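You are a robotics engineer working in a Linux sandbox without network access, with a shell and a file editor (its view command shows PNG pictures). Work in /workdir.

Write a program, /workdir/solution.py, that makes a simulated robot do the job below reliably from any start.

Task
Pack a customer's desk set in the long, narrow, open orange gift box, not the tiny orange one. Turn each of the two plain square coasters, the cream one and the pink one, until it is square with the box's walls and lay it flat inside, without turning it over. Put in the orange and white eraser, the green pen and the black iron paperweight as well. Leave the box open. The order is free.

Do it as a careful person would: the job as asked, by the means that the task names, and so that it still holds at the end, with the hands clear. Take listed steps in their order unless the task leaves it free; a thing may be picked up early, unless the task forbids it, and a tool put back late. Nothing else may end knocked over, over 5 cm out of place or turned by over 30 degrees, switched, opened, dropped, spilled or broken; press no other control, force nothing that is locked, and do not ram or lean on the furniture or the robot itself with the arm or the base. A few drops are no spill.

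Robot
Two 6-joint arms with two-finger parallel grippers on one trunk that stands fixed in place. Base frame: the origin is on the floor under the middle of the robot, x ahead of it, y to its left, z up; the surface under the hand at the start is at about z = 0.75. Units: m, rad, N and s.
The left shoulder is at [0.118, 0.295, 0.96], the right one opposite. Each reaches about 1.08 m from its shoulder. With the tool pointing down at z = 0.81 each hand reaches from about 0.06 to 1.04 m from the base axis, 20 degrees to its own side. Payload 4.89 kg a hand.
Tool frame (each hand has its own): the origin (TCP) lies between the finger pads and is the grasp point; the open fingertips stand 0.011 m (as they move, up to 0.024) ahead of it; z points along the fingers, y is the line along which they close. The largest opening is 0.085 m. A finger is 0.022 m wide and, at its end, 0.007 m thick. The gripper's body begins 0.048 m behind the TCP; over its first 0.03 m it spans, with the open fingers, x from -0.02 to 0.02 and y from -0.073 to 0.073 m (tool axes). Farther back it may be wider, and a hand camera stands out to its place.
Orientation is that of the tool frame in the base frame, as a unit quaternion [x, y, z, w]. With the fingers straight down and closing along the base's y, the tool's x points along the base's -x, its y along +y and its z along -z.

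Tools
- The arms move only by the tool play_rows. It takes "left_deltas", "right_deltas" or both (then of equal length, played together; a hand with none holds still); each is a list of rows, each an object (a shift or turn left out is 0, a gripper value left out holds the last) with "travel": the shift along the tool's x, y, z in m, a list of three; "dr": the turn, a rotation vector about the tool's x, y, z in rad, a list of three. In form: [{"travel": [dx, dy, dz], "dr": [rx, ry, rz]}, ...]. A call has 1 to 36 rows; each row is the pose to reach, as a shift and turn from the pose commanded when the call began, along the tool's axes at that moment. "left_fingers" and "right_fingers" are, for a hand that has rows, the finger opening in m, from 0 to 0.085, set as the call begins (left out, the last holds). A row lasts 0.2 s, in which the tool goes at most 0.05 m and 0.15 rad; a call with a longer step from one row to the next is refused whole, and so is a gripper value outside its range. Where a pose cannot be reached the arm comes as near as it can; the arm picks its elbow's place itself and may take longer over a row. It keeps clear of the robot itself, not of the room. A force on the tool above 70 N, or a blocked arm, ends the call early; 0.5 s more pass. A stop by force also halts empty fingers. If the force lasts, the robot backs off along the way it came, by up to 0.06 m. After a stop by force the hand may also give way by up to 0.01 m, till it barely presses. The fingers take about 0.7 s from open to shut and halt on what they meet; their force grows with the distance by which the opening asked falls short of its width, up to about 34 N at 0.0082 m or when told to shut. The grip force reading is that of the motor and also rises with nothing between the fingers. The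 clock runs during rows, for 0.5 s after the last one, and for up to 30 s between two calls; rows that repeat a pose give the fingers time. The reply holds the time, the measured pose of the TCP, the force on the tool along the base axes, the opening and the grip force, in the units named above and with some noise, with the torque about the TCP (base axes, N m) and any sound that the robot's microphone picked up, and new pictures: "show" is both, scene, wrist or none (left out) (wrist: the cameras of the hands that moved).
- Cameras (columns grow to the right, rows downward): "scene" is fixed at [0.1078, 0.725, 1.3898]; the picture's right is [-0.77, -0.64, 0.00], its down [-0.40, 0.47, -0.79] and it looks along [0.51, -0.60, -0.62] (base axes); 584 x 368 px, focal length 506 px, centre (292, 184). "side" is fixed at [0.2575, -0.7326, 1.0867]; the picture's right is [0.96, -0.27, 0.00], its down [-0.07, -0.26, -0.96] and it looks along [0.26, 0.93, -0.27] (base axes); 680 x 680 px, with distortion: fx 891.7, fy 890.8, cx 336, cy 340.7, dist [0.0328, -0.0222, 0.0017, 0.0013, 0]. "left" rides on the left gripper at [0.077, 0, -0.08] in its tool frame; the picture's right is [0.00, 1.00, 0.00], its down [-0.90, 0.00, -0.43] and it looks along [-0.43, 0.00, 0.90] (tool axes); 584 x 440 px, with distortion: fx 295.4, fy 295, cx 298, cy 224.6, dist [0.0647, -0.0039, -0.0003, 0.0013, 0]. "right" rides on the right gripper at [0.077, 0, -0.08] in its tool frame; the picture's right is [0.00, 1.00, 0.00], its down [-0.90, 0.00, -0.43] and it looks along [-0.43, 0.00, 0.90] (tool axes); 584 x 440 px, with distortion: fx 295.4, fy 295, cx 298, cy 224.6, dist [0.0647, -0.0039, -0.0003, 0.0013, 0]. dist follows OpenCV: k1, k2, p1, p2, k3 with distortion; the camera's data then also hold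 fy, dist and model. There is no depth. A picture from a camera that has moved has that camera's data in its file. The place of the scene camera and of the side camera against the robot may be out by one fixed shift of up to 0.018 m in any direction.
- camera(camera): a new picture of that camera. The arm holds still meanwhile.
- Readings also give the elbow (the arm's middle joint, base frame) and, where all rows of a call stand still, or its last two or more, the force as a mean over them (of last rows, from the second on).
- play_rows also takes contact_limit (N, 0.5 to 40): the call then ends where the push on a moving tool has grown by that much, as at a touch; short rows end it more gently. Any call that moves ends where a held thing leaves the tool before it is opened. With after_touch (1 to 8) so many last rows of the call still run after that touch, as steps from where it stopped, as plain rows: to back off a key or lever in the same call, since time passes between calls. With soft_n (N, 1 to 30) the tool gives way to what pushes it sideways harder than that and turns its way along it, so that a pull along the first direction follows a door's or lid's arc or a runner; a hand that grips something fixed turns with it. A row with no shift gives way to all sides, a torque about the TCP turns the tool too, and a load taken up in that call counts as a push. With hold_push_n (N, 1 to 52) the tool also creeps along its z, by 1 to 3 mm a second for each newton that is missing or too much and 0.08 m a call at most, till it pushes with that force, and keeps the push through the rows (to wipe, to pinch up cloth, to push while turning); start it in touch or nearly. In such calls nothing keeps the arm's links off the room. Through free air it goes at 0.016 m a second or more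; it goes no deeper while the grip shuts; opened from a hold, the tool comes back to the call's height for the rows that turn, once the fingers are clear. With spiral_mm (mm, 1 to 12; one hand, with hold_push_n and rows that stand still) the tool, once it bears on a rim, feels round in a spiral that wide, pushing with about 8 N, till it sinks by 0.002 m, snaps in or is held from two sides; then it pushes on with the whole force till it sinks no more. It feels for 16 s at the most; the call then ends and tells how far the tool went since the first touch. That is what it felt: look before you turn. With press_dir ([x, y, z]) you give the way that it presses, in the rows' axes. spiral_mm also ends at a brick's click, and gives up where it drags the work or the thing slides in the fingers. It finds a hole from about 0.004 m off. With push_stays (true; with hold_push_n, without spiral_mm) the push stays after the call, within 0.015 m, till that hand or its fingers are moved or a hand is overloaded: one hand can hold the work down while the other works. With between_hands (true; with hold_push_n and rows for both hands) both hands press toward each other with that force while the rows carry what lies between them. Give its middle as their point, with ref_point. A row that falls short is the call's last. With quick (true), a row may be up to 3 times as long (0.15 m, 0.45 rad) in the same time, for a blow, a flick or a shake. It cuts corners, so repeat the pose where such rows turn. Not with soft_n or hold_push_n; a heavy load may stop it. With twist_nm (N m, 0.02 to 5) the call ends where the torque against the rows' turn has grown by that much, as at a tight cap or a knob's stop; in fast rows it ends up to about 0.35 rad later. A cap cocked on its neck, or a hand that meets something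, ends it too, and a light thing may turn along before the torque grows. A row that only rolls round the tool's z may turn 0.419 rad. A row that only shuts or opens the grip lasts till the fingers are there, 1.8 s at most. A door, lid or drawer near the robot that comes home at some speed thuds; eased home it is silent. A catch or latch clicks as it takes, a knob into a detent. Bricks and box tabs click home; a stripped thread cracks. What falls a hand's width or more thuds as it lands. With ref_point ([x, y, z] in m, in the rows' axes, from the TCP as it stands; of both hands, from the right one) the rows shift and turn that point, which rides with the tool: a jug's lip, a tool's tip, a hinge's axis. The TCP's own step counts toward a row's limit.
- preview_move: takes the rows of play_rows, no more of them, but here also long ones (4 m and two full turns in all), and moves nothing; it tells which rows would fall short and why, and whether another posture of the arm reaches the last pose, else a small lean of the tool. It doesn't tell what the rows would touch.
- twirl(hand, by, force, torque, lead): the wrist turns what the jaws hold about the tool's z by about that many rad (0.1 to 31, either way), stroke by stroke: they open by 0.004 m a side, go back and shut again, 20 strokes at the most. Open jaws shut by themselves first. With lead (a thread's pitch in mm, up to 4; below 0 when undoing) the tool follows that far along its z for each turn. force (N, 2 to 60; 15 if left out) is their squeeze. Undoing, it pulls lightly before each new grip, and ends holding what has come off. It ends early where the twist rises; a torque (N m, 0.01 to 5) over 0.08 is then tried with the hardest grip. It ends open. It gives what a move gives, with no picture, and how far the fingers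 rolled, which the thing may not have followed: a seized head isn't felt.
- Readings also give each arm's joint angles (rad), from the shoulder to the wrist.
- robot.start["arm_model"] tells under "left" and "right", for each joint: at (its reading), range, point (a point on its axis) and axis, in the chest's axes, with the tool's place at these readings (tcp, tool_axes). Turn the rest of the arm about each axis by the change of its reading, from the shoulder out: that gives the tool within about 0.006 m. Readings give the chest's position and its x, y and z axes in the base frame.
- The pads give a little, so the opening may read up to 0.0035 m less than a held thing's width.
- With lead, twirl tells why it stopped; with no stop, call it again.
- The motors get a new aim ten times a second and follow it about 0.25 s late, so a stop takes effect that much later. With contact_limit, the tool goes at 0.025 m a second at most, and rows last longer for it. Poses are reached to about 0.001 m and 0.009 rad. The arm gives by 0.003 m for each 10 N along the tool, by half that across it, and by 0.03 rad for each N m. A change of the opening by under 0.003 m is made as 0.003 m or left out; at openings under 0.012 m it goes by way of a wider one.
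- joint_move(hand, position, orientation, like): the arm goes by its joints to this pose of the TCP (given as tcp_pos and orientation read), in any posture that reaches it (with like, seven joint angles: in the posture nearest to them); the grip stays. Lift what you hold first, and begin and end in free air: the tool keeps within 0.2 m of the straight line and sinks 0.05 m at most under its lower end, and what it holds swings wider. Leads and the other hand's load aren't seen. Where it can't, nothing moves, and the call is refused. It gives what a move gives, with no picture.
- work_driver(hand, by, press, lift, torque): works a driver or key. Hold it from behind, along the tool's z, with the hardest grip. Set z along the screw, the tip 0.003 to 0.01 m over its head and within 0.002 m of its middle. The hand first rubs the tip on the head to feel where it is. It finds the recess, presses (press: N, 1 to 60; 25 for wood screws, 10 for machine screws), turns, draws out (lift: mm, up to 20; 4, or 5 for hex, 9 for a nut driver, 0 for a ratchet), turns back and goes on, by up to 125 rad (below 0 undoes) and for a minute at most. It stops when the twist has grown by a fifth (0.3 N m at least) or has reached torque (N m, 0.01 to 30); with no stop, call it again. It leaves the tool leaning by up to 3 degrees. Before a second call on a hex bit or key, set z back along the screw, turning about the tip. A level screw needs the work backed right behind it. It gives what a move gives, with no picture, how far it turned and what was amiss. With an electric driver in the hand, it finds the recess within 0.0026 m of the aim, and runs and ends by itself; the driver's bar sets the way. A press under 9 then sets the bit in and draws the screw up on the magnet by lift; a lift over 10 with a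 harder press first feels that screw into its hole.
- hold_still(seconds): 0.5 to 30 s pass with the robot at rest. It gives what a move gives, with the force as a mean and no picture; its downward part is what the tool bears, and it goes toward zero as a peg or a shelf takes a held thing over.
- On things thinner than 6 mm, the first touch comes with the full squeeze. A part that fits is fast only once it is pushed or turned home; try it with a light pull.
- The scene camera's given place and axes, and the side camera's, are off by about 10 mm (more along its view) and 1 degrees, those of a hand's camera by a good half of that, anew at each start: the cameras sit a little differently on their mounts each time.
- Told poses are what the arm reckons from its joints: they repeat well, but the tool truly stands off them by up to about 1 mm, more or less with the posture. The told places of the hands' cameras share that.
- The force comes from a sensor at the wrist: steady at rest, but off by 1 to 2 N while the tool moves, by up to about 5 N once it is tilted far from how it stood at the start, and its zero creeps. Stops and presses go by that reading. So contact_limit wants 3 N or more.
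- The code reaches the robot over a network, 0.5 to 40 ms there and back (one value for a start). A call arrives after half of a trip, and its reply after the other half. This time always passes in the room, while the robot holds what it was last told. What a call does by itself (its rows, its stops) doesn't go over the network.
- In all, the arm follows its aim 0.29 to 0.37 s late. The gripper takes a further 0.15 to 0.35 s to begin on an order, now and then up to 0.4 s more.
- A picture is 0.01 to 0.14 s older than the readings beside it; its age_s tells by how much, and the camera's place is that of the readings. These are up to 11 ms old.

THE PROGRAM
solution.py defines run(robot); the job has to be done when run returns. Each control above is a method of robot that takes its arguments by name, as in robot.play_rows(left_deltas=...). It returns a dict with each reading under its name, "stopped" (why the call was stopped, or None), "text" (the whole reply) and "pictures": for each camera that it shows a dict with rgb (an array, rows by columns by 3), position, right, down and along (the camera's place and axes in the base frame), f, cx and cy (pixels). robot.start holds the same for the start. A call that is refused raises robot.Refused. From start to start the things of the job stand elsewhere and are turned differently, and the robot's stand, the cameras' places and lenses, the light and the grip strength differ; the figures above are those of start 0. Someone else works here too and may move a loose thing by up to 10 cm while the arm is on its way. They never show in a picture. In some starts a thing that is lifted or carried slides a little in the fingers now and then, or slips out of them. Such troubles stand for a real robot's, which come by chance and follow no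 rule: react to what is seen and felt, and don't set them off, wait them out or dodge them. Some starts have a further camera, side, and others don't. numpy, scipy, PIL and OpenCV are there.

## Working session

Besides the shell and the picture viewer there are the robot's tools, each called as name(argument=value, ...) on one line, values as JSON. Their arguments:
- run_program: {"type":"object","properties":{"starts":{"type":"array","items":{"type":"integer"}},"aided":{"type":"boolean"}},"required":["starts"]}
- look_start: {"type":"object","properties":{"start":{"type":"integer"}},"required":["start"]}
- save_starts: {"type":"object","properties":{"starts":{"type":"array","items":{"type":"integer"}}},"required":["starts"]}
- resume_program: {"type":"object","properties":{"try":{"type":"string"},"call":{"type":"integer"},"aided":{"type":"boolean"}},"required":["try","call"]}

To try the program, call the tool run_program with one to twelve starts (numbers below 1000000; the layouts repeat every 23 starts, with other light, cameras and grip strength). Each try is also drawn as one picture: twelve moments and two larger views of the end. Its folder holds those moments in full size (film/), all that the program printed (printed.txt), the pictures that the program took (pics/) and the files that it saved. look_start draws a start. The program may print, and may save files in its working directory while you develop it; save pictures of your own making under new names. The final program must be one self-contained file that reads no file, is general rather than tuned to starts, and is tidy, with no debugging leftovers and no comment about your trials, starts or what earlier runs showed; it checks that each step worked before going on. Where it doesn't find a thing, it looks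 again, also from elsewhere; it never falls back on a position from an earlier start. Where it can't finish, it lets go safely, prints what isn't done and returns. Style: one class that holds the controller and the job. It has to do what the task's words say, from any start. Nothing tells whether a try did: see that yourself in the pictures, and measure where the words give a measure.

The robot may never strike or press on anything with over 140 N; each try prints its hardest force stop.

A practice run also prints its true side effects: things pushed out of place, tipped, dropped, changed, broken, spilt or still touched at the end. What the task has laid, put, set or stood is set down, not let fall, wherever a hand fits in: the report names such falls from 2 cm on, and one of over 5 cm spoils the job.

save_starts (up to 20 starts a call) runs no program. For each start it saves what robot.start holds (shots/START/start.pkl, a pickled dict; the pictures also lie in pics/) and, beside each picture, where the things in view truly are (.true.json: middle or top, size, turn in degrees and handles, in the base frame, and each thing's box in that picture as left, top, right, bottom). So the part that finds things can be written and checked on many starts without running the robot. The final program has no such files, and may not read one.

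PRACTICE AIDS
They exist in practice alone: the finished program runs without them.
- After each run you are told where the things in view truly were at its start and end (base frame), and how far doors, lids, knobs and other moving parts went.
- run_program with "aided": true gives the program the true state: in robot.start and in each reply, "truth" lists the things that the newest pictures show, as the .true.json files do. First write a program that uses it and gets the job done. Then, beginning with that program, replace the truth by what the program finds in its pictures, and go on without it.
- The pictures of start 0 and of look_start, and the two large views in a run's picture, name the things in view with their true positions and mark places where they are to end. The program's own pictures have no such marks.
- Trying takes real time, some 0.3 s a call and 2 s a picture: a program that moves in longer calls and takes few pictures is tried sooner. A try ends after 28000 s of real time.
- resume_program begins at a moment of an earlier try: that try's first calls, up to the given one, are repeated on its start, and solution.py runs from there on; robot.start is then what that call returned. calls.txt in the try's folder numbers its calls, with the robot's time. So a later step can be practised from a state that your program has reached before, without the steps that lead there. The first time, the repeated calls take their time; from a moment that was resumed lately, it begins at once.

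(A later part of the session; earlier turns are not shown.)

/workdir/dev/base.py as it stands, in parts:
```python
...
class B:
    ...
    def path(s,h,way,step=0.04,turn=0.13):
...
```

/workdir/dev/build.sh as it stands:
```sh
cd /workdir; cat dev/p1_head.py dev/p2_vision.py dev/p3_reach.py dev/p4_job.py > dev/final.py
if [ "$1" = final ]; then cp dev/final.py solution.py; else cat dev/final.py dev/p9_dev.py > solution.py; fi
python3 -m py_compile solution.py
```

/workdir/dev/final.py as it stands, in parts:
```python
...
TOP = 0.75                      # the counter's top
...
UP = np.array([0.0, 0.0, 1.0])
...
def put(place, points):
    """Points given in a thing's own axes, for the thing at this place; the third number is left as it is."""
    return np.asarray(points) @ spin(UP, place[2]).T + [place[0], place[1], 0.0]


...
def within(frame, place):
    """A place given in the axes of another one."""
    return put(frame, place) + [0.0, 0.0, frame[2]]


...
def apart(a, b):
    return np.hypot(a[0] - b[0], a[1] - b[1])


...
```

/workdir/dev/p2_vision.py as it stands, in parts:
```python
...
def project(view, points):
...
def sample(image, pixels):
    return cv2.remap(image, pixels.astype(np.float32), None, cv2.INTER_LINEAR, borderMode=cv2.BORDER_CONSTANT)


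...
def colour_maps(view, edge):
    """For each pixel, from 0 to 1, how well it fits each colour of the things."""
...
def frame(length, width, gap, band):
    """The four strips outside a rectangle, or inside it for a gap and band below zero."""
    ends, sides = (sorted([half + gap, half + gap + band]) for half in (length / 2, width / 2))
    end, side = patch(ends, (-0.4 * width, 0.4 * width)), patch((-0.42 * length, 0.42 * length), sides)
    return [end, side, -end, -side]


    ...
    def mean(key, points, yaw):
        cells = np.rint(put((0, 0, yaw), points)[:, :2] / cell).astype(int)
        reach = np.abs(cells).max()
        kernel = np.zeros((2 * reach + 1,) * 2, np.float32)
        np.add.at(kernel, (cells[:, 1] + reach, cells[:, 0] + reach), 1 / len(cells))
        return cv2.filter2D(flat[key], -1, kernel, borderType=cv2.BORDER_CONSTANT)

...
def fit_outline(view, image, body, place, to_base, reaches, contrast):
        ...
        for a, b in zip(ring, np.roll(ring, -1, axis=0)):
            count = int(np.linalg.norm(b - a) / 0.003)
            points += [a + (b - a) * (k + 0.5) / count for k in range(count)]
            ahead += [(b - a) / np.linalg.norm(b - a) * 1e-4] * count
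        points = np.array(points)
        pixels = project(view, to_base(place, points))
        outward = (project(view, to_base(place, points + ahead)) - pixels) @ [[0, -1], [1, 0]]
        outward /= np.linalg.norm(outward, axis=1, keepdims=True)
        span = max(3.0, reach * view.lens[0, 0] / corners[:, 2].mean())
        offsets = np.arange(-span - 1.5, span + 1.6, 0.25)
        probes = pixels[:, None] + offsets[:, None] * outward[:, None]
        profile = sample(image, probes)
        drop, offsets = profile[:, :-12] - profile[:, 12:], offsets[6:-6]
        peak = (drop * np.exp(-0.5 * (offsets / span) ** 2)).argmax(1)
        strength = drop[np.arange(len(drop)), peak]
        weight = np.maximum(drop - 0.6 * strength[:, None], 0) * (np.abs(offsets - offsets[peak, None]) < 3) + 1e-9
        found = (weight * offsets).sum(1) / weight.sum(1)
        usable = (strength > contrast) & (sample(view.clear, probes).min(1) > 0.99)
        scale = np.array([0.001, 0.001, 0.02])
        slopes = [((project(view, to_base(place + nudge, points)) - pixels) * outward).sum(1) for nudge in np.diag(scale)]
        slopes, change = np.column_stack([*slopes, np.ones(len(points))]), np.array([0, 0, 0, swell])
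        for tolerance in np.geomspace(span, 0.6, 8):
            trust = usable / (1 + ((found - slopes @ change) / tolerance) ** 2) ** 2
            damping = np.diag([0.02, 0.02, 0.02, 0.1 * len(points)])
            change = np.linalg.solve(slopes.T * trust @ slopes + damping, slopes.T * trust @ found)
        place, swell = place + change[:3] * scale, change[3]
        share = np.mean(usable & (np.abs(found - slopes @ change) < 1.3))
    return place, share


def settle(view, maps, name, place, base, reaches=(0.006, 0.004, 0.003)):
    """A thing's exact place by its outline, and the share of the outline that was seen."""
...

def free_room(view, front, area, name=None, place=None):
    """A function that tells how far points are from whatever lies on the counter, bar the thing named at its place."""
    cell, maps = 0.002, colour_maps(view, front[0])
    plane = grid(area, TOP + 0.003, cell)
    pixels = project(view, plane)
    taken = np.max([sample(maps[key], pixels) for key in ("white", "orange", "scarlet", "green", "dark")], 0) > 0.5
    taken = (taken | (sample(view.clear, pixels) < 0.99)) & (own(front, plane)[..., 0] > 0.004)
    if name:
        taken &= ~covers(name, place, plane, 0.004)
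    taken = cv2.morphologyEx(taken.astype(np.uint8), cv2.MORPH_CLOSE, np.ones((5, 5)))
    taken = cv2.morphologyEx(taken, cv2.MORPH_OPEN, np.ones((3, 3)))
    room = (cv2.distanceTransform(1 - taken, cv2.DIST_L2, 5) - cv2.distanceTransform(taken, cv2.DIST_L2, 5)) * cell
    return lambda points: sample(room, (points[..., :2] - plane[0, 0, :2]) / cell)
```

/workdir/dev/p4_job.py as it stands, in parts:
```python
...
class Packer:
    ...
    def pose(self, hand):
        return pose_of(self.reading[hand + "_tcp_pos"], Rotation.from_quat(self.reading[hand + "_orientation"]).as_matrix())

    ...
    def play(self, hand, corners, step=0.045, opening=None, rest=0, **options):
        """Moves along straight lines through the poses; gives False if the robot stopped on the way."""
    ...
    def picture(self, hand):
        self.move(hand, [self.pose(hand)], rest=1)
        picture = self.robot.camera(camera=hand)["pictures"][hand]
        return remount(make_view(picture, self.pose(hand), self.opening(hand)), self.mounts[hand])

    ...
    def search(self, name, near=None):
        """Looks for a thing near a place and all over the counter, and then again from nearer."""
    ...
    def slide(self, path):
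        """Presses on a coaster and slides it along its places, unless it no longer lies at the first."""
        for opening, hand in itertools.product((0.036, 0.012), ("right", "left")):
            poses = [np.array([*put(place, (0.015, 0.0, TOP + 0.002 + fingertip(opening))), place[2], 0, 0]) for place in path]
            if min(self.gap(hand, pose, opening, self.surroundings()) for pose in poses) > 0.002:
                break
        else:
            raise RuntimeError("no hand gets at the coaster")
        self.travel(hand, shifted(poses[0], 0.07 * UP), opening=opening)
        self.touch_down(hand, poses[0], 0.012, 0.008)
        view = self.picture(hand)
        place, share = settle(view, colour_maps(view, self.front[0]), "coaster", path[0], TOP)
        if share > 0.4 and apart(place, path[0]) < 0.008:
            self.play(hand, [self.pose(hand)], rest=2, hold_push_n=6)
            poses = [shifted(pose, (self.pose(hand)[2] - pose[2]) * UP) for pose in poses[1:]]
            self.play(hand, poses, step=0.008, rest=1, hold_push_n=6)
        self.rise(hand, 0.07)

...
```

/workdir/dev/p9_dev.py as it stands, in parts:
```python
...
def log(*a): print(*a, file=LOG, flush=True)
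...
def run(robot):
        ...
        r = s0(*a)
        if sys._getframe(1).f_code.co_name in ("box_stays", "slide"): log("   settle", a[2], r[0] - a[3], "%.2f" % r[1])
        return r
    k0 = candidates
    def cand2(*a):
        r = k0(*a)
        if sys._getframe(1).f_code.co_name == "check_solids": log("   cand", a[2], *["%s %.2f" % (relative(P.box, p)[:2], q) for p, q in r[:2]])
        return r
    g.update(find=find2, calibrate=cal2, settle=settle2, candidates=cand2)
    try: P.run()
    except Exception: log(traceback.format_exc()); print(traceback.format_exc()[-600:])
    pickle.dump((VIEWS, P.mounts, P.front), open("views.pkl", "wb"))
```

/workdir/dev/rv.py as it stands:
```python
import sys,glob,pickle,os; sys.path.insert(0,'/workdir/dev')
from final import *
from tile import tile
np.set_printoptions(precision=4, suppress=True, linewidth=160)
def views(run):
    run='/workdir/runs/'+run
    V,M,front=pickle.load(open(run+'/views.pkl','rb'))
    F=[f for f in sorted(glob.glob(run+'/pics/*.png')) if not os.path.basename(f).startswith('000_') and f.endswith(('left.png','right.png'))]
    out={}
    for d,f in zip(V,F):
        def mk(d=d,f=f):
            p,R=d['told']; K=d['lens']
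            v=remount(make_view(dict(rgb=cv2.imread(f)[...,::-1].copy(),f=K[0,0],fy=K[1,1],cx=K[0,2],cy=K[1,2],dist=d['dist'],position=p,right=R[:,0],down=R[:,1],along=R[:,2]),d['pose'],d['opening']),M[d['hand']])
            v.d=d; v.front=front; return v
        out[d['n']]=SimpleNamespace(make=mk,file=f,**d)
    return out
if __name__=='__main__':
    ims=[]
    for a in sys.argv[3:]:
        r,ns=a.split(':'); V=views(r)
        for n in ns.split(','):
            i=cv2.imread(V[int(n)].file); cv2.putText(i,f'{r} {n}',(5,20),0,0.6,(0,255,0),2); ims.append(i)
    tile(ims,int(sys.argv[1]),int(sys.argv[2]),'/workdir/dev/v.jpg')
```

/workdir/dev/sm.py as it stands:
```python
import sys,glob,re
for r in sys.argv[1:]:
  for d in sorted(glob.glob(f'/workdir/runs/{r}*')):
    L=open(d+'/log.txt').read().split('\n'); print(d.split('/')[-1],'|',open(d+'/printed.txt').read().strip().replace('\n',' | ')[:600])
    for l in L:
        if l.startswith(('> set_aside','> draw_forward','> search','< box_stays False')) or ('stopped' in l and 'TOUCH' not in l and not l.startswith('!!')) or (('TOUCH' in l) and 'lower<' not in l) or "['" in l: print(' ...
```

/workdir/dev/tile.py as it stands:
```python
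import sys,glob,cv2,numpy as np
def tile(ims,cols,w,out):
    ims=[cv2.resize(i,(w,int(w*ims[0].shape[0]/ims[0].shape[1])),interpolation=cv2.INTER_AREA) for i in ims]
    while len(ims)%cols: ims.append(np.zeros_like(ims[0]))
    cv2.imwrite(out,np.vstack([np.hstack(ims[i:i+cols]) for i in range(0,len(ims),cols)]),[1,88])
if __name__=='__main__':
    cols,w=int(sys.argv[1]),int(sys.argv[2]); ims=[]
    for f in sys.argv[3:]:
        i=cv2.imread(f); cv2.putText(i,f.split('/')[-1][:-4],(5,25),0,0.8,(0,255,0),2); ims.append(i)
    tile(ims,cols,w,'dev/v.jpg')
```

View /workdir/dev/v.jpg

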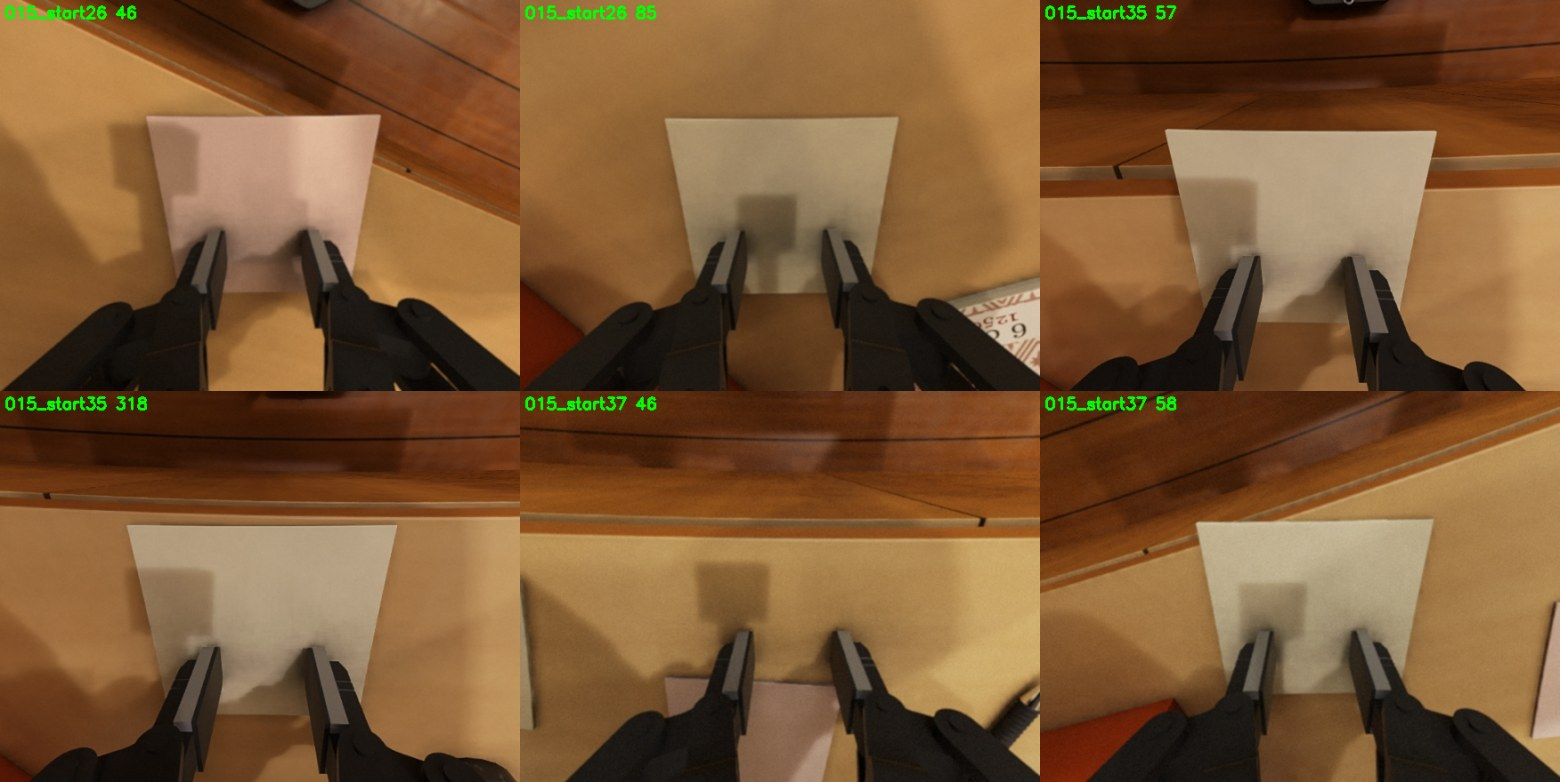

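```bash
cd /workdir && python3 - <<'E'
p='dev/p2_vision.py'; s=open(p).read()
s=s.replace("""        span = max(3.0, reach * view.lens[0, 0] / corners[:, 2].mean())
""","""        zoom = view.lens[0, 0] / corners[:, 2].mean()
        span = max(3.0, reach * zoom)
""").replace("np.abs(found - slopes @ change) < 1.3))","np.abs(found - slopes @ change) < max(1.3, 0.001 * zoom)))")
open(p,'w').write(s)
E
sh dev/build.sh; cat > dev/t10.py <<'E'
import sys,re; sys.path.insert(0,'/workdir/dev')
from rv import *
for run in sys.argv[1:]:
    V=views(run); L=open(f'/workdir/runs/{run}/log.txt').read().split('\n')
    for a,b in zip(L,L[1:]):
        if 'settle coaster' in b:
            n=int(re.search(r'#(\d+)',a)[1]); v=V[n].make()
            pl=np.array([*put((*v.pose[:2],v.pose[3]),(-.015,0,0))[:2],v.pose[3]]); m=colour_maps(v,v.front[0])
            o=[]
            for d in ((0,0,0),(.015,0,0),(0,.015,0),(-.03,0,0),(.03,.03,0)):
                p,s=settle(v,m,'coaster',within(pl,np.array(d)),TOP); o.append('%.2f/%.1f'%(s,1000*apart(p,within(pl,np.array(d)))))
            print(run,n,*o)
E
python3 dev/t10.py 015_start26 015_start35 015_start37 | awk 'NR<6||NR>12'
```

```text
015_start26 46 0.61/1.5 0.13/0.3 0.22/4.2 0.27/1.4 0.05/13.3
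015_start26 85 0.57/0.6 0.13/0.1 0.21/0.2 0.19/1.4 0.01/1.9
015_start26 96 0.69/0.9 0.14/1.6 0.29/4.7 0.37/1.6 0.00/0.0
015_start35 46 0.68/0.9 0.15/1.4 0.23/0.4 0.23/1.5 0.00/0.0
015_start35 57 0.62/0.8 0.17/7.1 0.32/1.4 0.33/0.8 0.04/5.2
015_start35 281 0.57/1.7 0.17/7.0 0.33/1.4 0.28/2.5 0.00/2.7
015_start35 309 0.50/2.4 0.17/6.5 0.30/2.1 0.34/0.9 0.00/0.0
015_start35 318 0.52/2.3 0.16/6.8 0.32/2.0 0.37/1.6 0.02/6.2
015_start35 327 0.50/1.1 0.44/13.9 0.31/0.6 0.35/2.2 0.01/3.3
015_start35 336 0.52/3.5 0.17/7.2 0.29/3.0 0.33/2.1 0.02/5.7
015_start35 345 0.49/0.4 0.44/13.1 0.27/0.1 0.28/1.4 0.00/3.4
015_start35 354 0.48/1.1 0.47/13.4 0.27/0.8 0.36/3.2 0.01/4.7
015_start35 363 0.51/0.8 0.38/14.0 0.31/0.5 0.19/3.3 0.03/4.2
015_start35 372 0.50/0.9 0.42/13.8 0.30/0.6 0.33/3.0 0.00/0.0
015_start35 381 0.47/0.7 0.42/13.5 0.29/0.2 0.26/4.4 0.00/0.0
015_start35 390 0.49/1.2 0.47/15.7 0.28/0.9 0.28/1.3 0.03/5.8
015_start37 46 0.26/3.9 0.00/0.0 0.26/2.9 0.23/3.2 0.02/2.3
015_start37 58 0.69/1.1 0.31/1.8 0.28/1.0 0.47/1.3 0.00/0.0
015_start37 69 0.69/0.7 0.29/1.5 0.31/1.8 0.57/3.4 0.00/0.0
015_start37 108 0.69/1.1 0.28/1.0 0.32/0.5 0.33/1.0 0.00/0.0
015_start37 119 0.71/0.5 0.28/1.1 0.33/0.9 0.54/4.0 0.07/6.1
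```

```bash
cd /workdir && python3 - <<'E'
p='dev/p2_vision.py'; s=open(p).read()
s=s.replace('''def free_room(view''','''def coaster_contrast(view, place):
    """How clearly a coaster, part hidden, shows at this place: by one edge of each of its two pairs."""
    def coolness(strip):
        pixels = project(view, put(place, strip)[None] + (TOP + 0.002) * UP)
        seen = sample(view.clear, pixels) > 0.99
        return -np.median(sample(view.warm, pixels)[seen]) if seen.sum() > 20 else np.nan

    sides = [coolness(a) - coolness(b) for a, b in zip(frame(0.09, 0.09, -0.003, -0.004), frame(0.09, 0.09, 0.003, 0.004))]
    return np.nan_to_num(sides).reshape(2, 2).max(0).min()


def free_room(view''')
open(p,'w').write(s)
p='dev/p4_job.py'; s=open(p).read()
old=s[s.index("        view = self.picture(hand)\n        place, share = settle(view, colour_maps(view, self.front[0]), \"coaster\""):s.index("            self.play(hand, [self.pose(hand)], rest=2, hold_push_n=6)")]
s=s.replace(old,"        if coaster_contrast(self.picture(hand), path[0]) > 0.1:\n")
open(p,'w').write(s)
p='dev/t10.py'; s=open(p).read()
s=s.replace("p,s=settle(v,m,'coaster',within(pl,np.array(d)),TOP); o.append('%.2f/%.1f'%(s,1000*apart(p,within(pl,np.array(d)))))","o.append('%.2f'%coaster_contrast(v,within(pl,np.array(d))))").replace("(0,0,0),(.015,0,0)","(0,0,0),(.003,.003,0),(-.003,-.003,0),(.015,0,0)")
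open(p,'w').write(s)
p='dev/p9_dev.py'; s=open(p).read()
s=s.replace("    g.update(","""    cc0 = coaster_contrast
    def cc2(*a):
        r = cc0(*a); log("   settle coaster %.2f" % r); return r
    g.update(coaster_contrast=cc2, """)
open(p,'w').write(s)
E
sh dev/build.sh; python3 dev/t10.py 015_start26 015_start28 015_start35 015_start37 | awk 'NR<12||NR>23'
```

```text
015_start26 46 0.50 0.42 0.50 0.00 0.11 0.10 -0.00
015_start26 85 0.49 0.45 0.48 0.00 0.01 -0.03 0.00
015_start26 96 0.46 0.38 0.47 0.00 0.00 0.01 0.00
015_start28 46 0.47 0.44 0.48 -0.00 0.05 0.02 -0.04
015_start28 57 0.40 0.39 0.40 0.01 0.01 0.01 -0.04
015_start28 96 0.47 0.42 0.45 0.04 -0.00 -0.05 0.00
015_start28 108 0.47 0.46 0.47 0.01 -0.05 0.00 -0.00
015_start35 46 0.49 0.48 0.49 -0.00 -0.00 0.48 0.01
015_start35 57 0.48 0.45 0.49 -0.00 0.00 0.01 -0.01
015_start35 85 0.47 0.39 0.48 0.02 0.00 0.01 -0.00
015_start35 113 0.47 0.35 0.48 0.00 -0.00 0.01 -0.00
015_start35 363 0.47 0.43 0.48 0.01 0.01 0.01 -0.01
015_start35 372 0.47 0.43 0.48 0.01 0.01 0.01 -0.01
015_start35 381 0.47 0.39 0.48 0.01 0.01 0.01 -0.00
015_start35 390 0.47 0.44 0.48 0.01 0.01 0.01 -0.01
015_start37 46 -0.01 -0.01 -0.01 -0.01 -0.01 -0.01 0.00
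015_start37 58 0.52 0.48 0.50 0.01 -0.00 0.11 0.00
015_start37 69 0.47 0.43 0.48 0.01 0.01 0.33 0.00
015_start37 108 0.45 0.43 0.43 0.02 0.00 0.01 0.00
015_start37 119 0.48 0.46 0.48 0.00 0.00 0.22 0.00
```

```bash
cd /workdir && sed -i 's/path\[0\]) > 0.1:/path[0]) > 0.12:/' dev/p4_job.py && sh dev/build.sh
```

```text
(no output)
```

run_program(starts=[35,39,40,41,42,43,44,45], aided=true)

```text
start 35: the program ran to its end; ended at 435 s after 215 calls; force stops 0; side effects: none; picture: runs/016_start35/film.png
truly, at the start (base frame, m): cream pulp coaster middle [0.488, -0.109, 0.751], turned 75.0 degrees; small persimmon gift box top [0.506, -0.312, 0.753], turned 27.0 degrees; pink pulp coaster middle [0.526, 0.108, 0.751], turned -160.0 degrees; pen middle [0.807, 0.273, 0.755], turned -90.0 degrees; eraser middle [0.456, 0.266, 0.756], turned 69.0 degrees; iron paperweight middle [0.558, 0.003, 0.77], turned -130.0 degrees; orange trinket box lid middle [0.708, -0.273, 0.857], turned -88.0 degrees; grass greeting card pack middle [0.585, 0.31, 0.753], turned -91.0 degrees; scroll letter envelope pack middle [0.877, 0.378, 0.967], turned -90.0 degrees; vine greeting card pack middle [0.7, 0.37, 0.753], turned -88.0 degrees; lozenge letter envelope pack middle [0.877, 0.217, 0.967], turned -90.0 degrees; grass letter envelope pack middle [0.877, 0.367, 1.163], turned -90.0 degrees; orange trinket box middle [0.782, -0.27, 0.841], turned -88.0 degrees; blossom letter envelope pack middle [0.877, -0.091, 0.967], turned -90.0 degrees; grass letter envelope pack middle [0.879, 0.538, 0.967], turned -90.0 degrees; large persimmon gift box lid middle [0.74, -0.305, 0.794], turned -89.0 degrees
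truly, at the end (base frame, m): cream pulp coaster middle [0.549, -0.29, 0.754], turned 117.0 degrees; small persimmon gift box top [0.506, -0.312, 0.753], turned 27.0 degrees; pink pulp coaster middle [0.55, -0.29, 0.756], turned -153.0 degrees; pen middle [0.496, -0.315, 0.76], turned -121.0 degrees; eraser middle [0.549, -0.292, 0.763], turned 71.0 degrees; iron paperweight middle [0.448, -0.326, 0.773], turned -73.0 degrees; small black vine gift box lid middle [0.508, -0.74, 0.787], turned -92.0 degrees; black trinket box lid middle [0.637, -0.732, 0.861], turned -89.0 degrees; small black vine gift box middle [0.508, -0.74, 0.778], turned -92.0 degrees; wave greeting card pack middle [0.482, 0.56, 0.753], turned -90.0 degrees; fern greeting card pack middle [0.48, 0.8, 0.753], turned -90.0 degrees; small persimmon gift box lid middle [0.6, -0.53, 0.772], turned 0.0 degrees; blossom greeting card pack middle [0.582, 0.6, 0.753], turned -87.0 degrees; large black vine gift box lid middle [0.675, -0.76, 0.795], turned -89.0 degrees; black trinket box middle [0.72, -0.73, 0.845], turned -89.0 degrees; large black vine gift box middle [0.675, -0.76, 0.785], turned -89.0 degrees
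truly, parts that move: twelfth counter door turns from 0 (shut) to 100 (open) degrees: 0 at the start, 0 to 0 on the way, 0 at the end; eleventh counter door turns from 0 (shut) to 100 (open) degrees: 0 at the start, 0 to 0 on the way, 0 at the end; thirteenth counter door turns from 0 (shut) to 100 (open) degrees: 0 at the start, 0 to 0 on the way, 0 at the end
The desk set is packed.

start 39: the program ran to its end; ended at 390 s after 197 calls; force stops 0; side effects: none; picture: runs/016_start39/film.png
truly, at the start (base frame, m): cream pulp coaster middle [0.565, -0.009, 0.751], turned 173.0 degrees; small persimmon gift box top [0.48, -0.191, 0.753], turned 62.0 degrees; pink pulp coaster middle [0.498, 0.12, 0.751], turned -174.0 degrees; pen middle [0.721, 0.277, 0.755], turned 51.0 degrees; eraser middle [0.442, 0.464, 0.756], turned -112.0 degrees; iron paperweight middle [0.817, 0.239, 0.77], turned -90.0 degrees; orange trinket box lid middle [0.708, -0.173, 0.857], turned -88.0 degrees; scroll letter envelope pack middle [0.877, 0.478, 0.967], turned -90.0 degrees; grass letter envelope pack middle [0.877, 0.467, 1.163], turned -90.0 degrees; lozenge letter envelope pack middle [0.877, 0.317, 0.967], turned -90.0 degrees; orange trinket box middle [0.782, -0.17, 0.841], turned -88.0 degrees; large persimmon gift box lid middle [0.74, -0.205, 0.794], turned -89.0 degrees; scroll letter envelope pack middle [0.877, 0.305, 1.162], turned -90.0 degrees; blossom letter envelope pack middle [0.877, 0.009, 0.967], turned -90.0 degrees; small persimmon gift box middle [0.48, -0.191, 0.778], turned 62.0 degrees; grass letter envelope pack middle [0.879, 0.638, 0.967], turned -90.0 degrees
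truly, at the end (base frame, m): cream pulp coaster middle [0.503, -0.15, 0.756], turned -118.0 degrees; small persimmon gift box top [0.48, -0.191, 0.753], turned 62.0 degrees; pink pulp coaster middle [0.503, -0.15, 0.754], turned -118.0 degrees; pen middle [0.477, -0.194, 0.761], turned -86.0 degrees; eraser middle [0.504, -0.149, 0.763], turned 106.0 degrees; iron paperweight middle [0.442, -0.237, 0.773], turned -119.0 degrees; small black vine gift box lid middle [0.508, -0.64, 0.787], turned -92.0 degrees; black trinket box lid middle [0.637, -0.632, 0.861], turned -89.0 degrees; small black vine gift box middle [0.508, -0.64, 0.778], turned -92.0 degrees; wave greeting card pack middle [0.482, 0.66, 0.753], turned -90.0 degrees; blossom greeting card pack middle [0.582, 0.7, 0.753], turned -87.0 degrees; large black vine gift box lid middle [0.675, -0.66, 0.795], turned -89.0 degrees; black trinket box middle [0.72, -0.63, 0.845], turned -89.0 degrees; large black vine gift box middle [0.675, -0.66, 0.785], turned -89.0 degrees; small persimmon gift box lid middle [0.6, -0.43, 0.772], turned 0.0 degrees; fern greeting card pack middle [0.48, 0.9, 0.753], turned -90.0 degrees
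truly, parts that move: twelfth counter door turns from 0 (shut) to 100 (open) degrees: 0 at the start, 0 to 0 on the way, 0 at the end; thirteenth counter door turns from 0 (shut) to 100 (open) degrees: 0 at the start, 0 to 0 on the way, 0 at the end; eleventh counter door turns from 0 (shut) to 100 (open) degrees: 0 at the start, 0 to 0 on the way, 0 at the end
The desk set is packed.

start 40: the program ran to its end; ended at 371 s after 181 calls; force stops 0; side effects: none; picture: runs/016_start40/film.png
truly, at the start (base frame, m): cream pulp coaster middle [0.584, -0.027, 0.751], turned 65.0 degrees; small persimmon gift box top [0.601, -0.218, 0.753], turned 97.0 degrees; pink pulp coaster middle [0.511, 0.146, 0.751], turned 39.0 degrees; pen middle [0.617, 0.24, 0.755], turned 162.0 degrees; eraser middle [0.547, 0.462, 0.756], turned -64.0 degrees; iron paperweight middle [0.865, 0.367, 0.77], turned -175.0 degrees; orange trinket box lid middle [0.758, -0.173, 0.857], turned -88.0 degrees; small persimmon gift box middle [0.601, -0.218, 0.778], turned 97.0 degrees; grass greeting card pack middle [0.635, 0.41, 0.753], turned -91.0 degrees; vine greeting card pack middle [0.75, 0.47, 0.753], turned -88.0 degrees; scroll letter envelope pack middle [0.927, 0.478, 0.967], turned -90.0 degrees; wave greeting card pack middle [0.532, 0.66, 0.753], turned -90.0 degrees; large persimmon gift box lid middle [0.79, -0.205, 0.794], turned -89.0 degrees; grass letter envelope pack middle [0.927, 0.467, 1.163], turned -90.0 degrees; orange trinket box middle [0.832, -0.17, 0.841], turned -88.0 degrees; blossom greeting card pack middle [0.632, 0.7, 0.753], turned -87.0 degrees
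truly, at the end (base frame, m): cream pulp coaster middle [0.597, -0.171, 0.754], turned -174.0 degrees; small persimmon gift box top [0.601, -0.217, 0.753], turned 97.0 degrees; pink pulp coaster middle [0.596, -0.172, 0.756], turned 96.0 degrees; pen middle [0.599, -0.217, 0.762], turned 129.0 degrees; eraser middle [0.597, -0.168, 0.763], turned -39.0 degrees; iron paperweight middle [0.596, -0.277, 0.773], turned -172.0 degrees; small black vine gift box lid middle [0.558, -0.64, 0.787], turned -92.0 degrees; small black vine gift box middle [0.558, -0.64, 0.778], turned -92.0 degrees; black trinket box lid middle [0.687, -0.632, 0.861], turned -89.0 degrees; wave greeting card pack middle [0.532, 0.66, 0.753], turned -90.0 degrees; blossom greeting card pack middle [0.632, 0.7, 0.753], turned -87.0 degrees; large black vine gift box lid middle [0.725, -0.66, 0.795], turned -89.0 degrees; fern greeting card pack middle [0.53, 0.9, 0.753], turned -90.0 degrees
truly, parts that move: twelfth counter door turns from 0 (shut) to 100 (open) degrees: 0 at the start, 0 to 0 on the way, 0 at the end; eleventh counter door turns from 0 (shut) to 100 (open) degrees: 0 at the start, 0 to 0 on the way, 0 at the end; thirteenth counter door turns from 0 (shut) to 100 (open) degrees: 0 at the start, 0 to 0 on the way, 0 at the end
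The desk set is packed.

start 41: the program ran to its end; ended at 387 s after 195 calls; force stops 0; side effects: none; picture: runs/016_start41/film.png
truly, at the start (base frame, m): cream pulp coaster middle [0.543, -0.02, 0.751], turned -51.0 degrees; small persimmon gift box top [0.557, -0.211, 0.753], turned -67.0 degrees; pink pulp coaster middle [0.59, 0.14, 0.751], turned -40.0 degrees; pen middle [0.485, 0.212, 0.755], turned -75.0 degrees; eraser middle [0.521, 0.396, 0.756], turned 178.0 degrees; iron paperweight middle [0.617, 0.253, 0.77], turned 126.0 degrees; orange trinket box lid middle [0.758, -0.173, 0.857], turned -88.0 degrees; grass greeting card pack middle [0.635, 0.41, 0.753], turned -91.0 degrees; small persimmon gift box middle [0.557, -0.211, 0.778], turned -67.0 degrees; lozenge postcard pack middle [0.929, -0.232, 1.054], turned -90.0 degrees; orange trinket box middle [0.832, -0.17, 0.841], turned -88.0 degrees; large persimmon gift box lid middle [0.79, -0.205, 0.794], turned -89.0 degrees; vine greeting card pack middle [0.75, 0.47, 0.753], turned -88.0 degrees; lozenge letter envelope pack middle [0.927, 0.317, 0.967], turned -90.0 degrees; fern letter envelope pack middle [0.926, -0.005, 1.162], turned -90.0 degrees; scroll letter envelope pack middle [0.927, 0.478, 0.967], turned -90.0 degrees
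truly, at the end (base frame, m): cream pulp coaster middle [0.538, -0.166, 0.754], turned 23.0 degrees; small persimmon gift box top [0.557, -0.21, 0.753], turned -67.0 degrees; pink pulp coaster middle [0.538, -0.166, 0.756], turned 113.0 degrees; pen middle [0.556, -0.216, 0.761], turned -35.0 degrees; eraser middle [0.538, -0.166, 0.763], turned 157.0 degrees; iron paperweight middle [0.567, -0.272, 0.773], turned 22.0 degrees; small black vine gift box lid middle [0.558, -0.64, 0.787], turned -92.0 degrees; small black vine gift box middle [0.558, -0.64, 0.778], turned -92.0 degrees; black trinket box lid middle [0.687, -0.632, 0.861], turned -89.0 degrees; wave greeting card pack middle [0.532, 0.66, 0.753], turned -90.0 degrees; blossom greeting card pack middle [0.632, 0.7, 0.753], turned -87.0 degrees; large black vine gift box lid middle [0.725, -0.66, 0.795], turned -89.0 degrees; fern greeting card pack middle [0.53, 0.9, 0.753], turned -90.0 degrees
truly, parts that move: twelfth counter door turns from 0 (shut) to 100 (open) degrees: 0 at the start, 0 to 0 on the way, 0 at the end; eleventh counter door turns from 0 (shut) to 100 (open) degrees: 0 at the start, 0 to 0 on the way, 0 at the end
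paperweight: the fingers missed the paperweight
The desk set is packed.

start 42: the program ran to its end; ended at 483 s after 241 calls; force stops 0; side effects: none; picture: runs/016_start42/film.png
truly, at the start (base frame, m): cream pulp coaster middle [0.596, -0.129, 0.751], turned 74.0 degrees; small persimmon gift box top [0.628, -0.324, 0.753], turned -105.0 degrees; pink pulp coaster middle [0.588, 0.036, 0.751], turned -156.0 degrees; pen middle [0.722, 0.158, 0.755], turned -153.0 degrees; eraser middle [0.525, 0.247, 0.756], turned 74.0 degrees; iron paperweight middle [0.821, 0.243, 0.77], turned -173.0 degrees; small persimmon gift box middle [0.628, -0.324, 0.778], turned -105.0 degrees; orange trinket box lid middle [0.808, -0.273, 0.857], turned -88.0 degrees; grass greeting card pack middle [0.685, 0.31, 0.753], turned -91.0 degrees; large persimmon gift box lid middle [0.84, -0.305, 0.794], turned -89.0 degrees; orange trinket box middle [0.882, -0.27, 0.841], turned -88.0 degrees; large persimmon gift box middle [0.84, -0.305, 0.784], turned -89.0 degrees; wave greeting card pack middle [0.582, 0.56, 0.753], turned -90.0 degrees
truly, at the end (base frame, m): cream pulp coaster middle [0.639, -0.278, 0.754], turned 165.0 degrees; small persimmon gift box top [0.628, -0.323, 0.753], turned -105.0 degrees; pink pulp coaster middle [0.639, -0.278, 0.756], turned -105.0 degrees; pen middle [0.627, -0.324, 0.761], turned 107.0 degrees; eraser middle [0.643, -0.277, 0.763], turned -61.0 degrees; iron paperweight middle [0.601, -0.376, 0.773], turned 172.0 degrees; small black vine gift box lid middle [0.608, -0.74, 0.787], turned -92.0 degrees; small black vine gift box middle [0.608, -0.74, 0.778], turned -92.0 degrees; black trinket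 box lid middle [0.737, -0.732, 0.861], turned -89.0 degrees
truly, parts that move: twelfth counter door turns from 0 (shut) to 100 (open) degrees: 0 at the start, 0 to 0 on the way, 0 at the end; eleventh counter door turns from 0 (shut) to 100 (open) degrees: 0 at the start, 0 to 0 on the way, 0 at the end; thirteenth counter door turns from 0 (shut) to 100 (open) degrees: 0 at the start, 0 to 0 on the way, 0 at the end
coaster: the coaster is gone from the fingers
eraser: the fingers missed the eraser
eraser: the eraser is gone from the fingers
The desk set is packed.

start 43: the program ran to its end; ended at 385 s after 191 calls; force stops 0; side effects: none; picture: runs/016_start43/film.png
truly, at the start (base frame, m): cream pulp coaster middle [0.481, -0.08, 0.751], turned -74.0 degrees; small persimmon gift box top [0.517, -0.28, 0.753], turned 54.0 degrees; pink pulp coaster middle [0.556, 0.059, 0.751], turned 127.0 degrees; pen middle [0.435, 0.184, 0.755], turned 79.0 degrees; eraser middle [0.463, 0.423, 0.756], turned 143.0 degrees; iron paperweight middle [0.738, 0.2, 0.77], turned 139.0 degrees; grass letter envelope pack middle [0.877, 0.367, 1.163], turned -90.0 degrees; grass letter envelope pack middle [0.879, 0.538, 0.967], turned -90.0 degrees; scroll letter envelope pack middle [0.877, 0.378, 0.967], turned -90.0 degrees; orange trinket box lid middle [0.708, -0.273, 0.857], turned -88.0 degrees; small persimmon gift box middle [0.517, -0.28, 0.778], turned 54.0 degrees; fern letter envelope pack middle [0.876, -0.105, 1.162], turned -90.0 degrees; blossom letter envelope pack middle [0.877, -0.091, 0.967], turned -90.0 degrees; vine greeting card pack middle [0.7, 0.37, 0.753], turned -88.0 degrees; orange trinket box middle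 [0.782, -0.27, 0.841], turned -88.0 degrees; blossom greeting card pack middle [0.582, 0.6, 0.753], turned -87.0 degrees
truly, at the end (base frame, m): cream pulp coaster middle [0.546, -0.242, 0.754], turned -36.0 degrees; small persimmon gift box top [0.517, -0.28, 0.753], turned 54.0 degrees; pink pulp coaster middle [0.545, -0.242, 0.756], turned 144.0 degrees; pen middle [0.516, -0.286, 0.761], turned 86.0 degrees; eraser middle [0.547, -0.243, 0.763], turned 98.0 degrees; iron paperweight middle [0.472, -0.321, 0.773], turned 73.0 degrees; small black vine gift box lid middle [0.508, -0.74, 0.787], turned -92.0 degrees; black trinket box lid middle [0.637, -0.732, 0.861], turned -89.0 degrees; small black vine gift box middle [0.508, -0.74, 0.778], turned -92.0 degrees; wave greeting card pack middle [0.482, 0.56, 0.753], turned -90.0 degrees; fern greeting card pack middle [0.48, 0.8, 0.753], turned -90.0 degrees; small persimmon gift box lid middle [0.6, -0.53, 0.772], turned 0.0 degrees; blossom greeting card pack middle [0.582, 0.6, 0.753], turned -87.0 degrees; large black vine gift box lid middle [0.675, -0.76, 0.795], turned -89.0 degrees; black trinket box middle [0.72, -0.73, 0.845], turned -89.0 degrees; large black vine gift box middle [0.675, -0.76, 0.785], turned -89.0 degrees
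truly, parts that move: twelfth counter door turns from 0 (shut) to 100 (open) degrees: 0 at the start, 0 to 0 on the way, 0 at the end
The desk set is packed.

start 44: the program ran to its end; ended at 400 s after 201 calls; force stops 0; side effects: none; picture: runs/016_start44/film.png
truly, at the start (base frame, m): cream pulp coaster middle [0.597, -0.041, 0.751], turned 151.0 degrees; small persimmon gift box top [0.594, -0.21, 0.753], turned 39.0 degrees; pink pulp coaster middle [0.57, 0.083, 0.751], turned 6.0 degrees; pen middle [0.677, 0.172, 0.755], turned -178.0 degrees; eraser middle [0.618, 0.224, 0.756], turned 90.0 degrees; iron paperweight middle [0.845, 0.233, 0.77], turned 44.0 degrees; orange trinket box lid middle [0.808, -0.223, 0.857], turned -88.0 degrees; small persimmon gift box middle [0.594, -0.21, 0.778], turned 39.0 degrees; large persimmon gift box lid middle [0.84, -0.255, 0.794], turned -89.0 degrees; orange trinket box middle [0.882, -0.22, 0.841], turned -88.0 degrees; grass greeting card pack middle [0.685, 0.36, 0.753], turned -91.0 degrees; large persimmon gift box middle [0.84, -0.255, 0.784], turned -89.0 degrees; lozenge postcard pack middle [0.979, -0.282, 1.054], turned -90.0 degrees; fern letter envelope pack middle [0.976, -0.055, 1.162], turned -90.0 degrees; blossom letter envelope pack middle [0.977, -0.041, 0.967], turned -90.0 degrees; small persimmon gift box lid middle [0.7, -0.48, 0.772], turned 0.0 degrees
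truly, at the end (base frame, m): cream pulp coaster middle [0.633, -0.181, 0.756], turned -141.0 degrees; small persimmon gift box top [0.595, -0.209, 0.753], turned 39.0 degrees; pink pulp coaster middle [0.631, -0.181, 0.754], turned 38.0 degrees; pen middle [0.588, -0.213, 0.761], turned -109.0 degrees; eraser middle [0.633, -0.181, 0.763], turned -97.0 degrees; iron paperweight middle [0.541, -0.235, 0.773], turned 112.0 degrees; small black vine gift box lid middle [0.608, -0.69, 0.787], turned -92.0 degrees; small black vine gift box middle [0.608, -0.69, 0.778], turned -92.0 degrees; wave greeting card pack middle [0.582, 0.61, 0.753], turned -90.0 degrees; black trinket box lid middle [0.737, -0.682, 0.861], turned -89.0 degrees; blossom greeting card pack middle [0.682, 0.65, 0.753], turned -87.0 degrees
truly, parts that move: twelfth counter door turns from 0 (shut) to 100 (open) degrees: 0 at the start, 0 to 0 on the way, 0 at the end
eraser: the eraser is gone from the fingers
The desk set is packed.

start 45: the program ran to its end; ended at 392 s after 193 calls; force stops 0; side effects: none; picture: runs/016_start45/film.png
truly, at the start (base frame, m): cream pulp coaster middle [0.651, -0.049, 0.751], turned 89.0 degrees; small persimmon gift box top [0.608, -0.216, 0.753], turned -76.0 degrees; pink pulp coaster middle [0.57, 0.086, 0.751], turned 109.0 degrees; pen middle [0.6, 0.416, 0.755], turned 84.0 degrees; eraser middle [0.698, 0.12, 0.756], turned 99.0 degrees; iron paperweight middle [0.614, 0.198, 0.77], turned 152.0 degrees; grass greeting card pack middle [0.685, 0.36, 0.753], turned -91.0 degrees; lozenge letter envelope pack middle [0.977, 0.267, 0.967], turned -90.0 degrees; scroll letter envelope pack middle [0.977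, 0.428, 0.967], turned -90.0 degrees; small persimmon gift box middle [0.608, -0.216, 0.778], turned -76.0 degrees; grass letter envelope pack middle [0.977, 0.417, 1.163], turned -90.0 degrees; scroll letter envelope pack middle [0.977, 0.255, 1.162], turned -90.0 degrees; vine greeting card pack middle [0.8, 0.42, 0.753], turned -88.0 degrees; orange trinket box lid middle [0.808, -0.223, 0.857], turned -88.0 degrees; fern letter envelope pack middle [0.979, 0.111, 0.967], turned -90.0 degrees; grass letter envelope pack middle [0.979, 0.588, 0.967], turned -90.0 degrees
truly, at the end (base frame, m): cream pulp coaster middle [0.597, -0.17, 0.756], turned -166.0 degrees; small persimmon gift box top [0.608, -0.216, 0.753], turned -76.0 degrees; pink pulp coaster middle [0.596, -0.17, 0.754], turned -165.0 degrees; pen middle [0.609, -0.221, 0.761], turned -43.0 degrees; eraser middle [0.598, -0.169, 0.763], turned 148.0 degrees; iron paperweight middle [0.61, -0.277, 0.773], turned 136.0 degrees; small black vine gift box lid middle [0.608, -0.69, 0.787], turned -92.0 degrees; wave greeting card pack middle [0.582, 0.61, 0.753], turned -90.0 degrees; small black vine gift box middle [0.608, -0.69, 0.778], turned -92.0 degrees; black trinket box lid middle [0.737, -0.682, 0.861], turned -89.0 degrees; fern greeting card pack middle [0.58, 0.85, 0.753], turned -90.0 degrees; blossom greeting card pack middle [0.682, 0.65, 0.753], turned -87.0 degrees
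truly, parts that move: twelfth counter door turns from 0 (shut) to 100 (open) degrees: 0 at the start, 0 to 0 on the way, 0 at the end
The desk set is packed.
```

```bash
cd /workdir; python3 dev/sm.py 016 | cut -c1-240; grep -B9 -A7 "!! pick" runs/016_start41/log.txt | cut -c1-260; echo; grep -B6 -A9 "!! \(pick\|scoop\|stand_coaster\)" runs/016_start42/log.txt | cut -c1-260
```

```text
016_start35 | The desk set is packed.
    > draw_forward pen
    > search pen [0.8082 0.2749 4.7124]
    > draw_forward pen
    > search pen [0.783  0.275  4.7134]
016_start39 | The desk set is packed.
016_start40 | The desk set is packed.
016_start41 | paperweight: the fingers missed the paperweight | The desk set is packed.
    > search paperweight [ 0.6158  0.254  -0.0231]
016_start42 | coaster: the coaster is gone from the fingers | eraser: the fingers missed the eraser | eraser: the eraser is gone from the fingers | The desk set is packed.
      #98 move<travel r 21 t184  [ 0.5705 -0.0814  0.8897] [-60.  -0.  45.] F [0.8, 0.0, 0.4] w 0.0 g 31.2 stopped in row 10 (right hand): the held thing left the tool; the commanded pose is now the measured one 
    > search eraser [0.5258 0.2469 1.3404]
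      #196 move<travel r 20 t384  [0.5942 0.1716 0.8557] [-93. -10.   0.] F [0.9, 0.1, 0.8] w 0.0 g 27.7 stopped in row 8 (right hand): the held thing left the tool; the commanded pose is now the measured one 
    > search eraser [0.5948 0.1627 0.833 ]
016_start43 | The desk set is packed.
016_start44 | eraser: the eraser is gone from the fingers | The desk set is packed.
      #156 move<travel l 20 t292  [0.6247 0.0274 0.8544] [-6. -0. -0.] F [0.6, 0.4, 0.6] w 0.0 g 25.5 stopped in row 17 (left hand): the held thing left the tool; the commanded pose is now the measured one 
    > search eraser [0.6248 0.0276 0.8335]
016_start45 | The desk set is packed.
  #121 move<picture l 2 t233  [0.5928 0.252  0.8966] [-0. 10. -0.] F [0.7, 0.2, 0.5] w 0.085 g 0.1  
  #122 camera left
   find paperweight [ 0.6158  0.254  -0.0231] q0.96 err(-1.2 1.0 0.0)
< plan_closely namespace(hand='left', grip=array([0.6125, 0.254 , 0.7979, 0.    , 0.1745, 0.    ]), place=array([ 0.6158,  0.254 , -0.0231]), ground=np.float64(0.75), turn=np.float64(4.1887902047863905))
> pick paperweight
  #123 move<pick l 7 t236 {'left_fingers': 0.038} [0.6055 0.2541 0.8371] [-0. 10.  0.] F [0.1, 0.2, 1.1] w 0.0382 g 0.0  
  #124 move<lower l 4 t238 {'contact_limit': 5} [0.6125 0.2544 0.8067] [ 0. 10. -0.] F [0.4, -0.2, 0.8] w 0.0382 g 0.1  
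  #125 lower<pick l 5 t239 {'contact_limit': 3} [0.6129 0.2538 0.7981] [-0. 10.  0.] F [0.7, 0.1, 0.8] w 0.0382 g 0.1  
  #126 move<fingers l 1 t241 {'left_fingers': 0.0} [0.6128 0.2538 0.7981] [-0. 10.  0.] F [0.8, 0.1, 1.1] w 0.0 g 24.0  
!! pick RuntimeError('the fingers missed the paperweight')
!! pack_solid RuntimeError('the fingers missed the paperweight')
  #127 move<fingers l 1 t242 {'left_fingers': 0.008} [0.6129 0.2538 0.7981] [-0. 10.  0.] F [0.7, 0.4, 0.9] w 0.0082 g 0.0  
  #128 let_go<attempt l 3 t244 {'contact_limit': 5} [0.6077 0.2536 0.8279] [-0. 10.  0.] F [-0.1, 0.2, -0.1] w 0.0082 g 0.0  
  #129 move<rise l 4 t245  [0.6073 0.2534 0.8774] [-0. 10.  0.] F [0.2, -0.1, 0.4] w 0.0082 g 0.0  
> pack_solid paperweight
> search paperweight [ 0.6158  0.254  -0.0231]
  #130 move<travel l 6 t247 {'left_fingers': 0.085} [0.6609 0.2542 1.0063] [  0. -10.   0.] F [-1.3, -0.1, 0.9] w 0.0846 g 0.2  

  #94 move<scoop r 7 t176 {'contact_limit': 4} [0.4961 0.0676 0.7628] [-86.   0.  45.] F [-0.6, -0.5, 0.4] w 0.0355 g 0.0  
  #95 move<scoop r 7 t178  [0.5109 0.068  0.8161] [-86.  -0.  45.] F [-0.4, 0.1, -0.8] w 0.0355 g 0.2  
  #96 move<fingers r 1 t180 {'right_fingers': 0.0} [0.5108 0.0681 0.8167] [-86.  -0.  45.] F [-0.1, -0.1, 1.5] w 0.0019 g 32.6  
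  #97 move<scoop r 4 t181  [0.5404 0.0704 0.8363] [-86.  -0.  45.] F [-1.1, -0.3, 0.4] w 0.0019 g 32.4  
> stand_coaster
  #98 move<travel r 21 t184  [ 0.5705 -0.0814  0.8897] [-60.  -0.  45.] F [0.8, 0.0, 0.4] w 0.0 g 31.2 stopped in row 10 (right hand): the held thing left the tool; the commanded pose is now the measured one 
!! stand_coaster RuntimeError('the coaster is gone from the fingers')
!! pack_coaster RuntimeError('the coaster is gone from the fingers')
> pack_coaster
> coaster_went_in
< coaster_went_in False
  #99 move<travel r 18 t188 {'right_fingers': 0.085} [ 0.6409 -0.0631  0.9669] [  0. -10.  -0.] F [0.1, 0.0, 1.0] w 0.0852 g 0.0  
> picture right
  #100 move<picture r 2 t189  [ 0.6408 -0.063   0.967 ] [  0. -10.   0.] F [0.4, 0.2, 0.9] w 0.0852 g 0.1  
  #101 camera right pink[0.574, -0.021, 0.751] y-162 t0
   find coaster [ 0.5737 -0.0212  0.3205] q1.00 err(-0.3 -0.2 0.4)
--
< plan_closely namespace(hand='right', grip=array([0.5258, 0.2469, 0.7772, 1.3404, 0.    , 0.    ]), place=array([0.5258, 0.2469, 1.3404]), ground=np.float64(0.75), turn=np.float64(3.141592653589793))
> pick eraser
  #174 move<pick r 7 t337 {'right_fingers': 0.039999999999999994} [0.5253 0.2469 0.8169] [77. -0.  0.] F [0.0, -0.2, 0.9] w 0.0396 g 0.1  
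  #175 move<lower r 4 t339 {'contact_limit': 5} [0.5258 0.2467 0.7861] [77. -0. -0.] F [0.0, 0.5, 1.0] w 0.0396 g 0.0  
  #176 lower<pick r 5 t341 {'contact_limit': 3} [0.5258 0.2467 0.7772] [77.  0.  0.] F [0.6, -0.3, 1.0] w 0.0396 g 0.1  
  #177 move<fingers r 1 t342 {'right_fingers': 0.0} [0.5258 0.2467 0.7771] [77.  0.  0.] F [0.9, -0.1, 1.0] w 0.0 g 30.7  
!! pick RuntimeError('the fingers missed the eraser')
!! pack_solid RuntimeError('the fingers missed the eraser')
  #178 move<fingers r 1 t344 {'right_fingers': 0.008} [0.5258 0.2467 0.7772] [77.  0.  0.] F [1.0, -0.3, 1.0] w 0.0079 g 0.0  
  #179 let_go<attempt r 4 t345 {'contact_limit': 5} [0.5258 0.2475 0.8076] [77.  0.  0.] F [0.3, -0.4, -0.2] w 0.0079 g 0.1  
  #180 move<rise r 4 t347  [0.526  0.2474 0.8576] [77.  0.  0.] F [0.5, 0.3, -0.1] w 0.0079 g 0.0  
> pack_solid eraser
> search eraser [0.5258 0.2469 1.3404]
  #181 move<travel r 20 t352  [ 0.4433 -0.35    1.1026] [26.  0.  0.] F [1.0, 0.7, 0.2] w 0.0079 g 0.1  
  #182 move<travel r 7 t354  [ 0.4006 -0.6502  1.1023] [-0. -0. -0.] F [0.7, 0.3, 0.3] w 0.0079 g 0.2  
  #183 move<travel l 13 t357 {'left_fingers': 0.085} [0.5712 0.2467 1.0052] [  0. -10.   0.] F [0.3, 0.4, 0.9] w 0.0847 g 0.1  
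```

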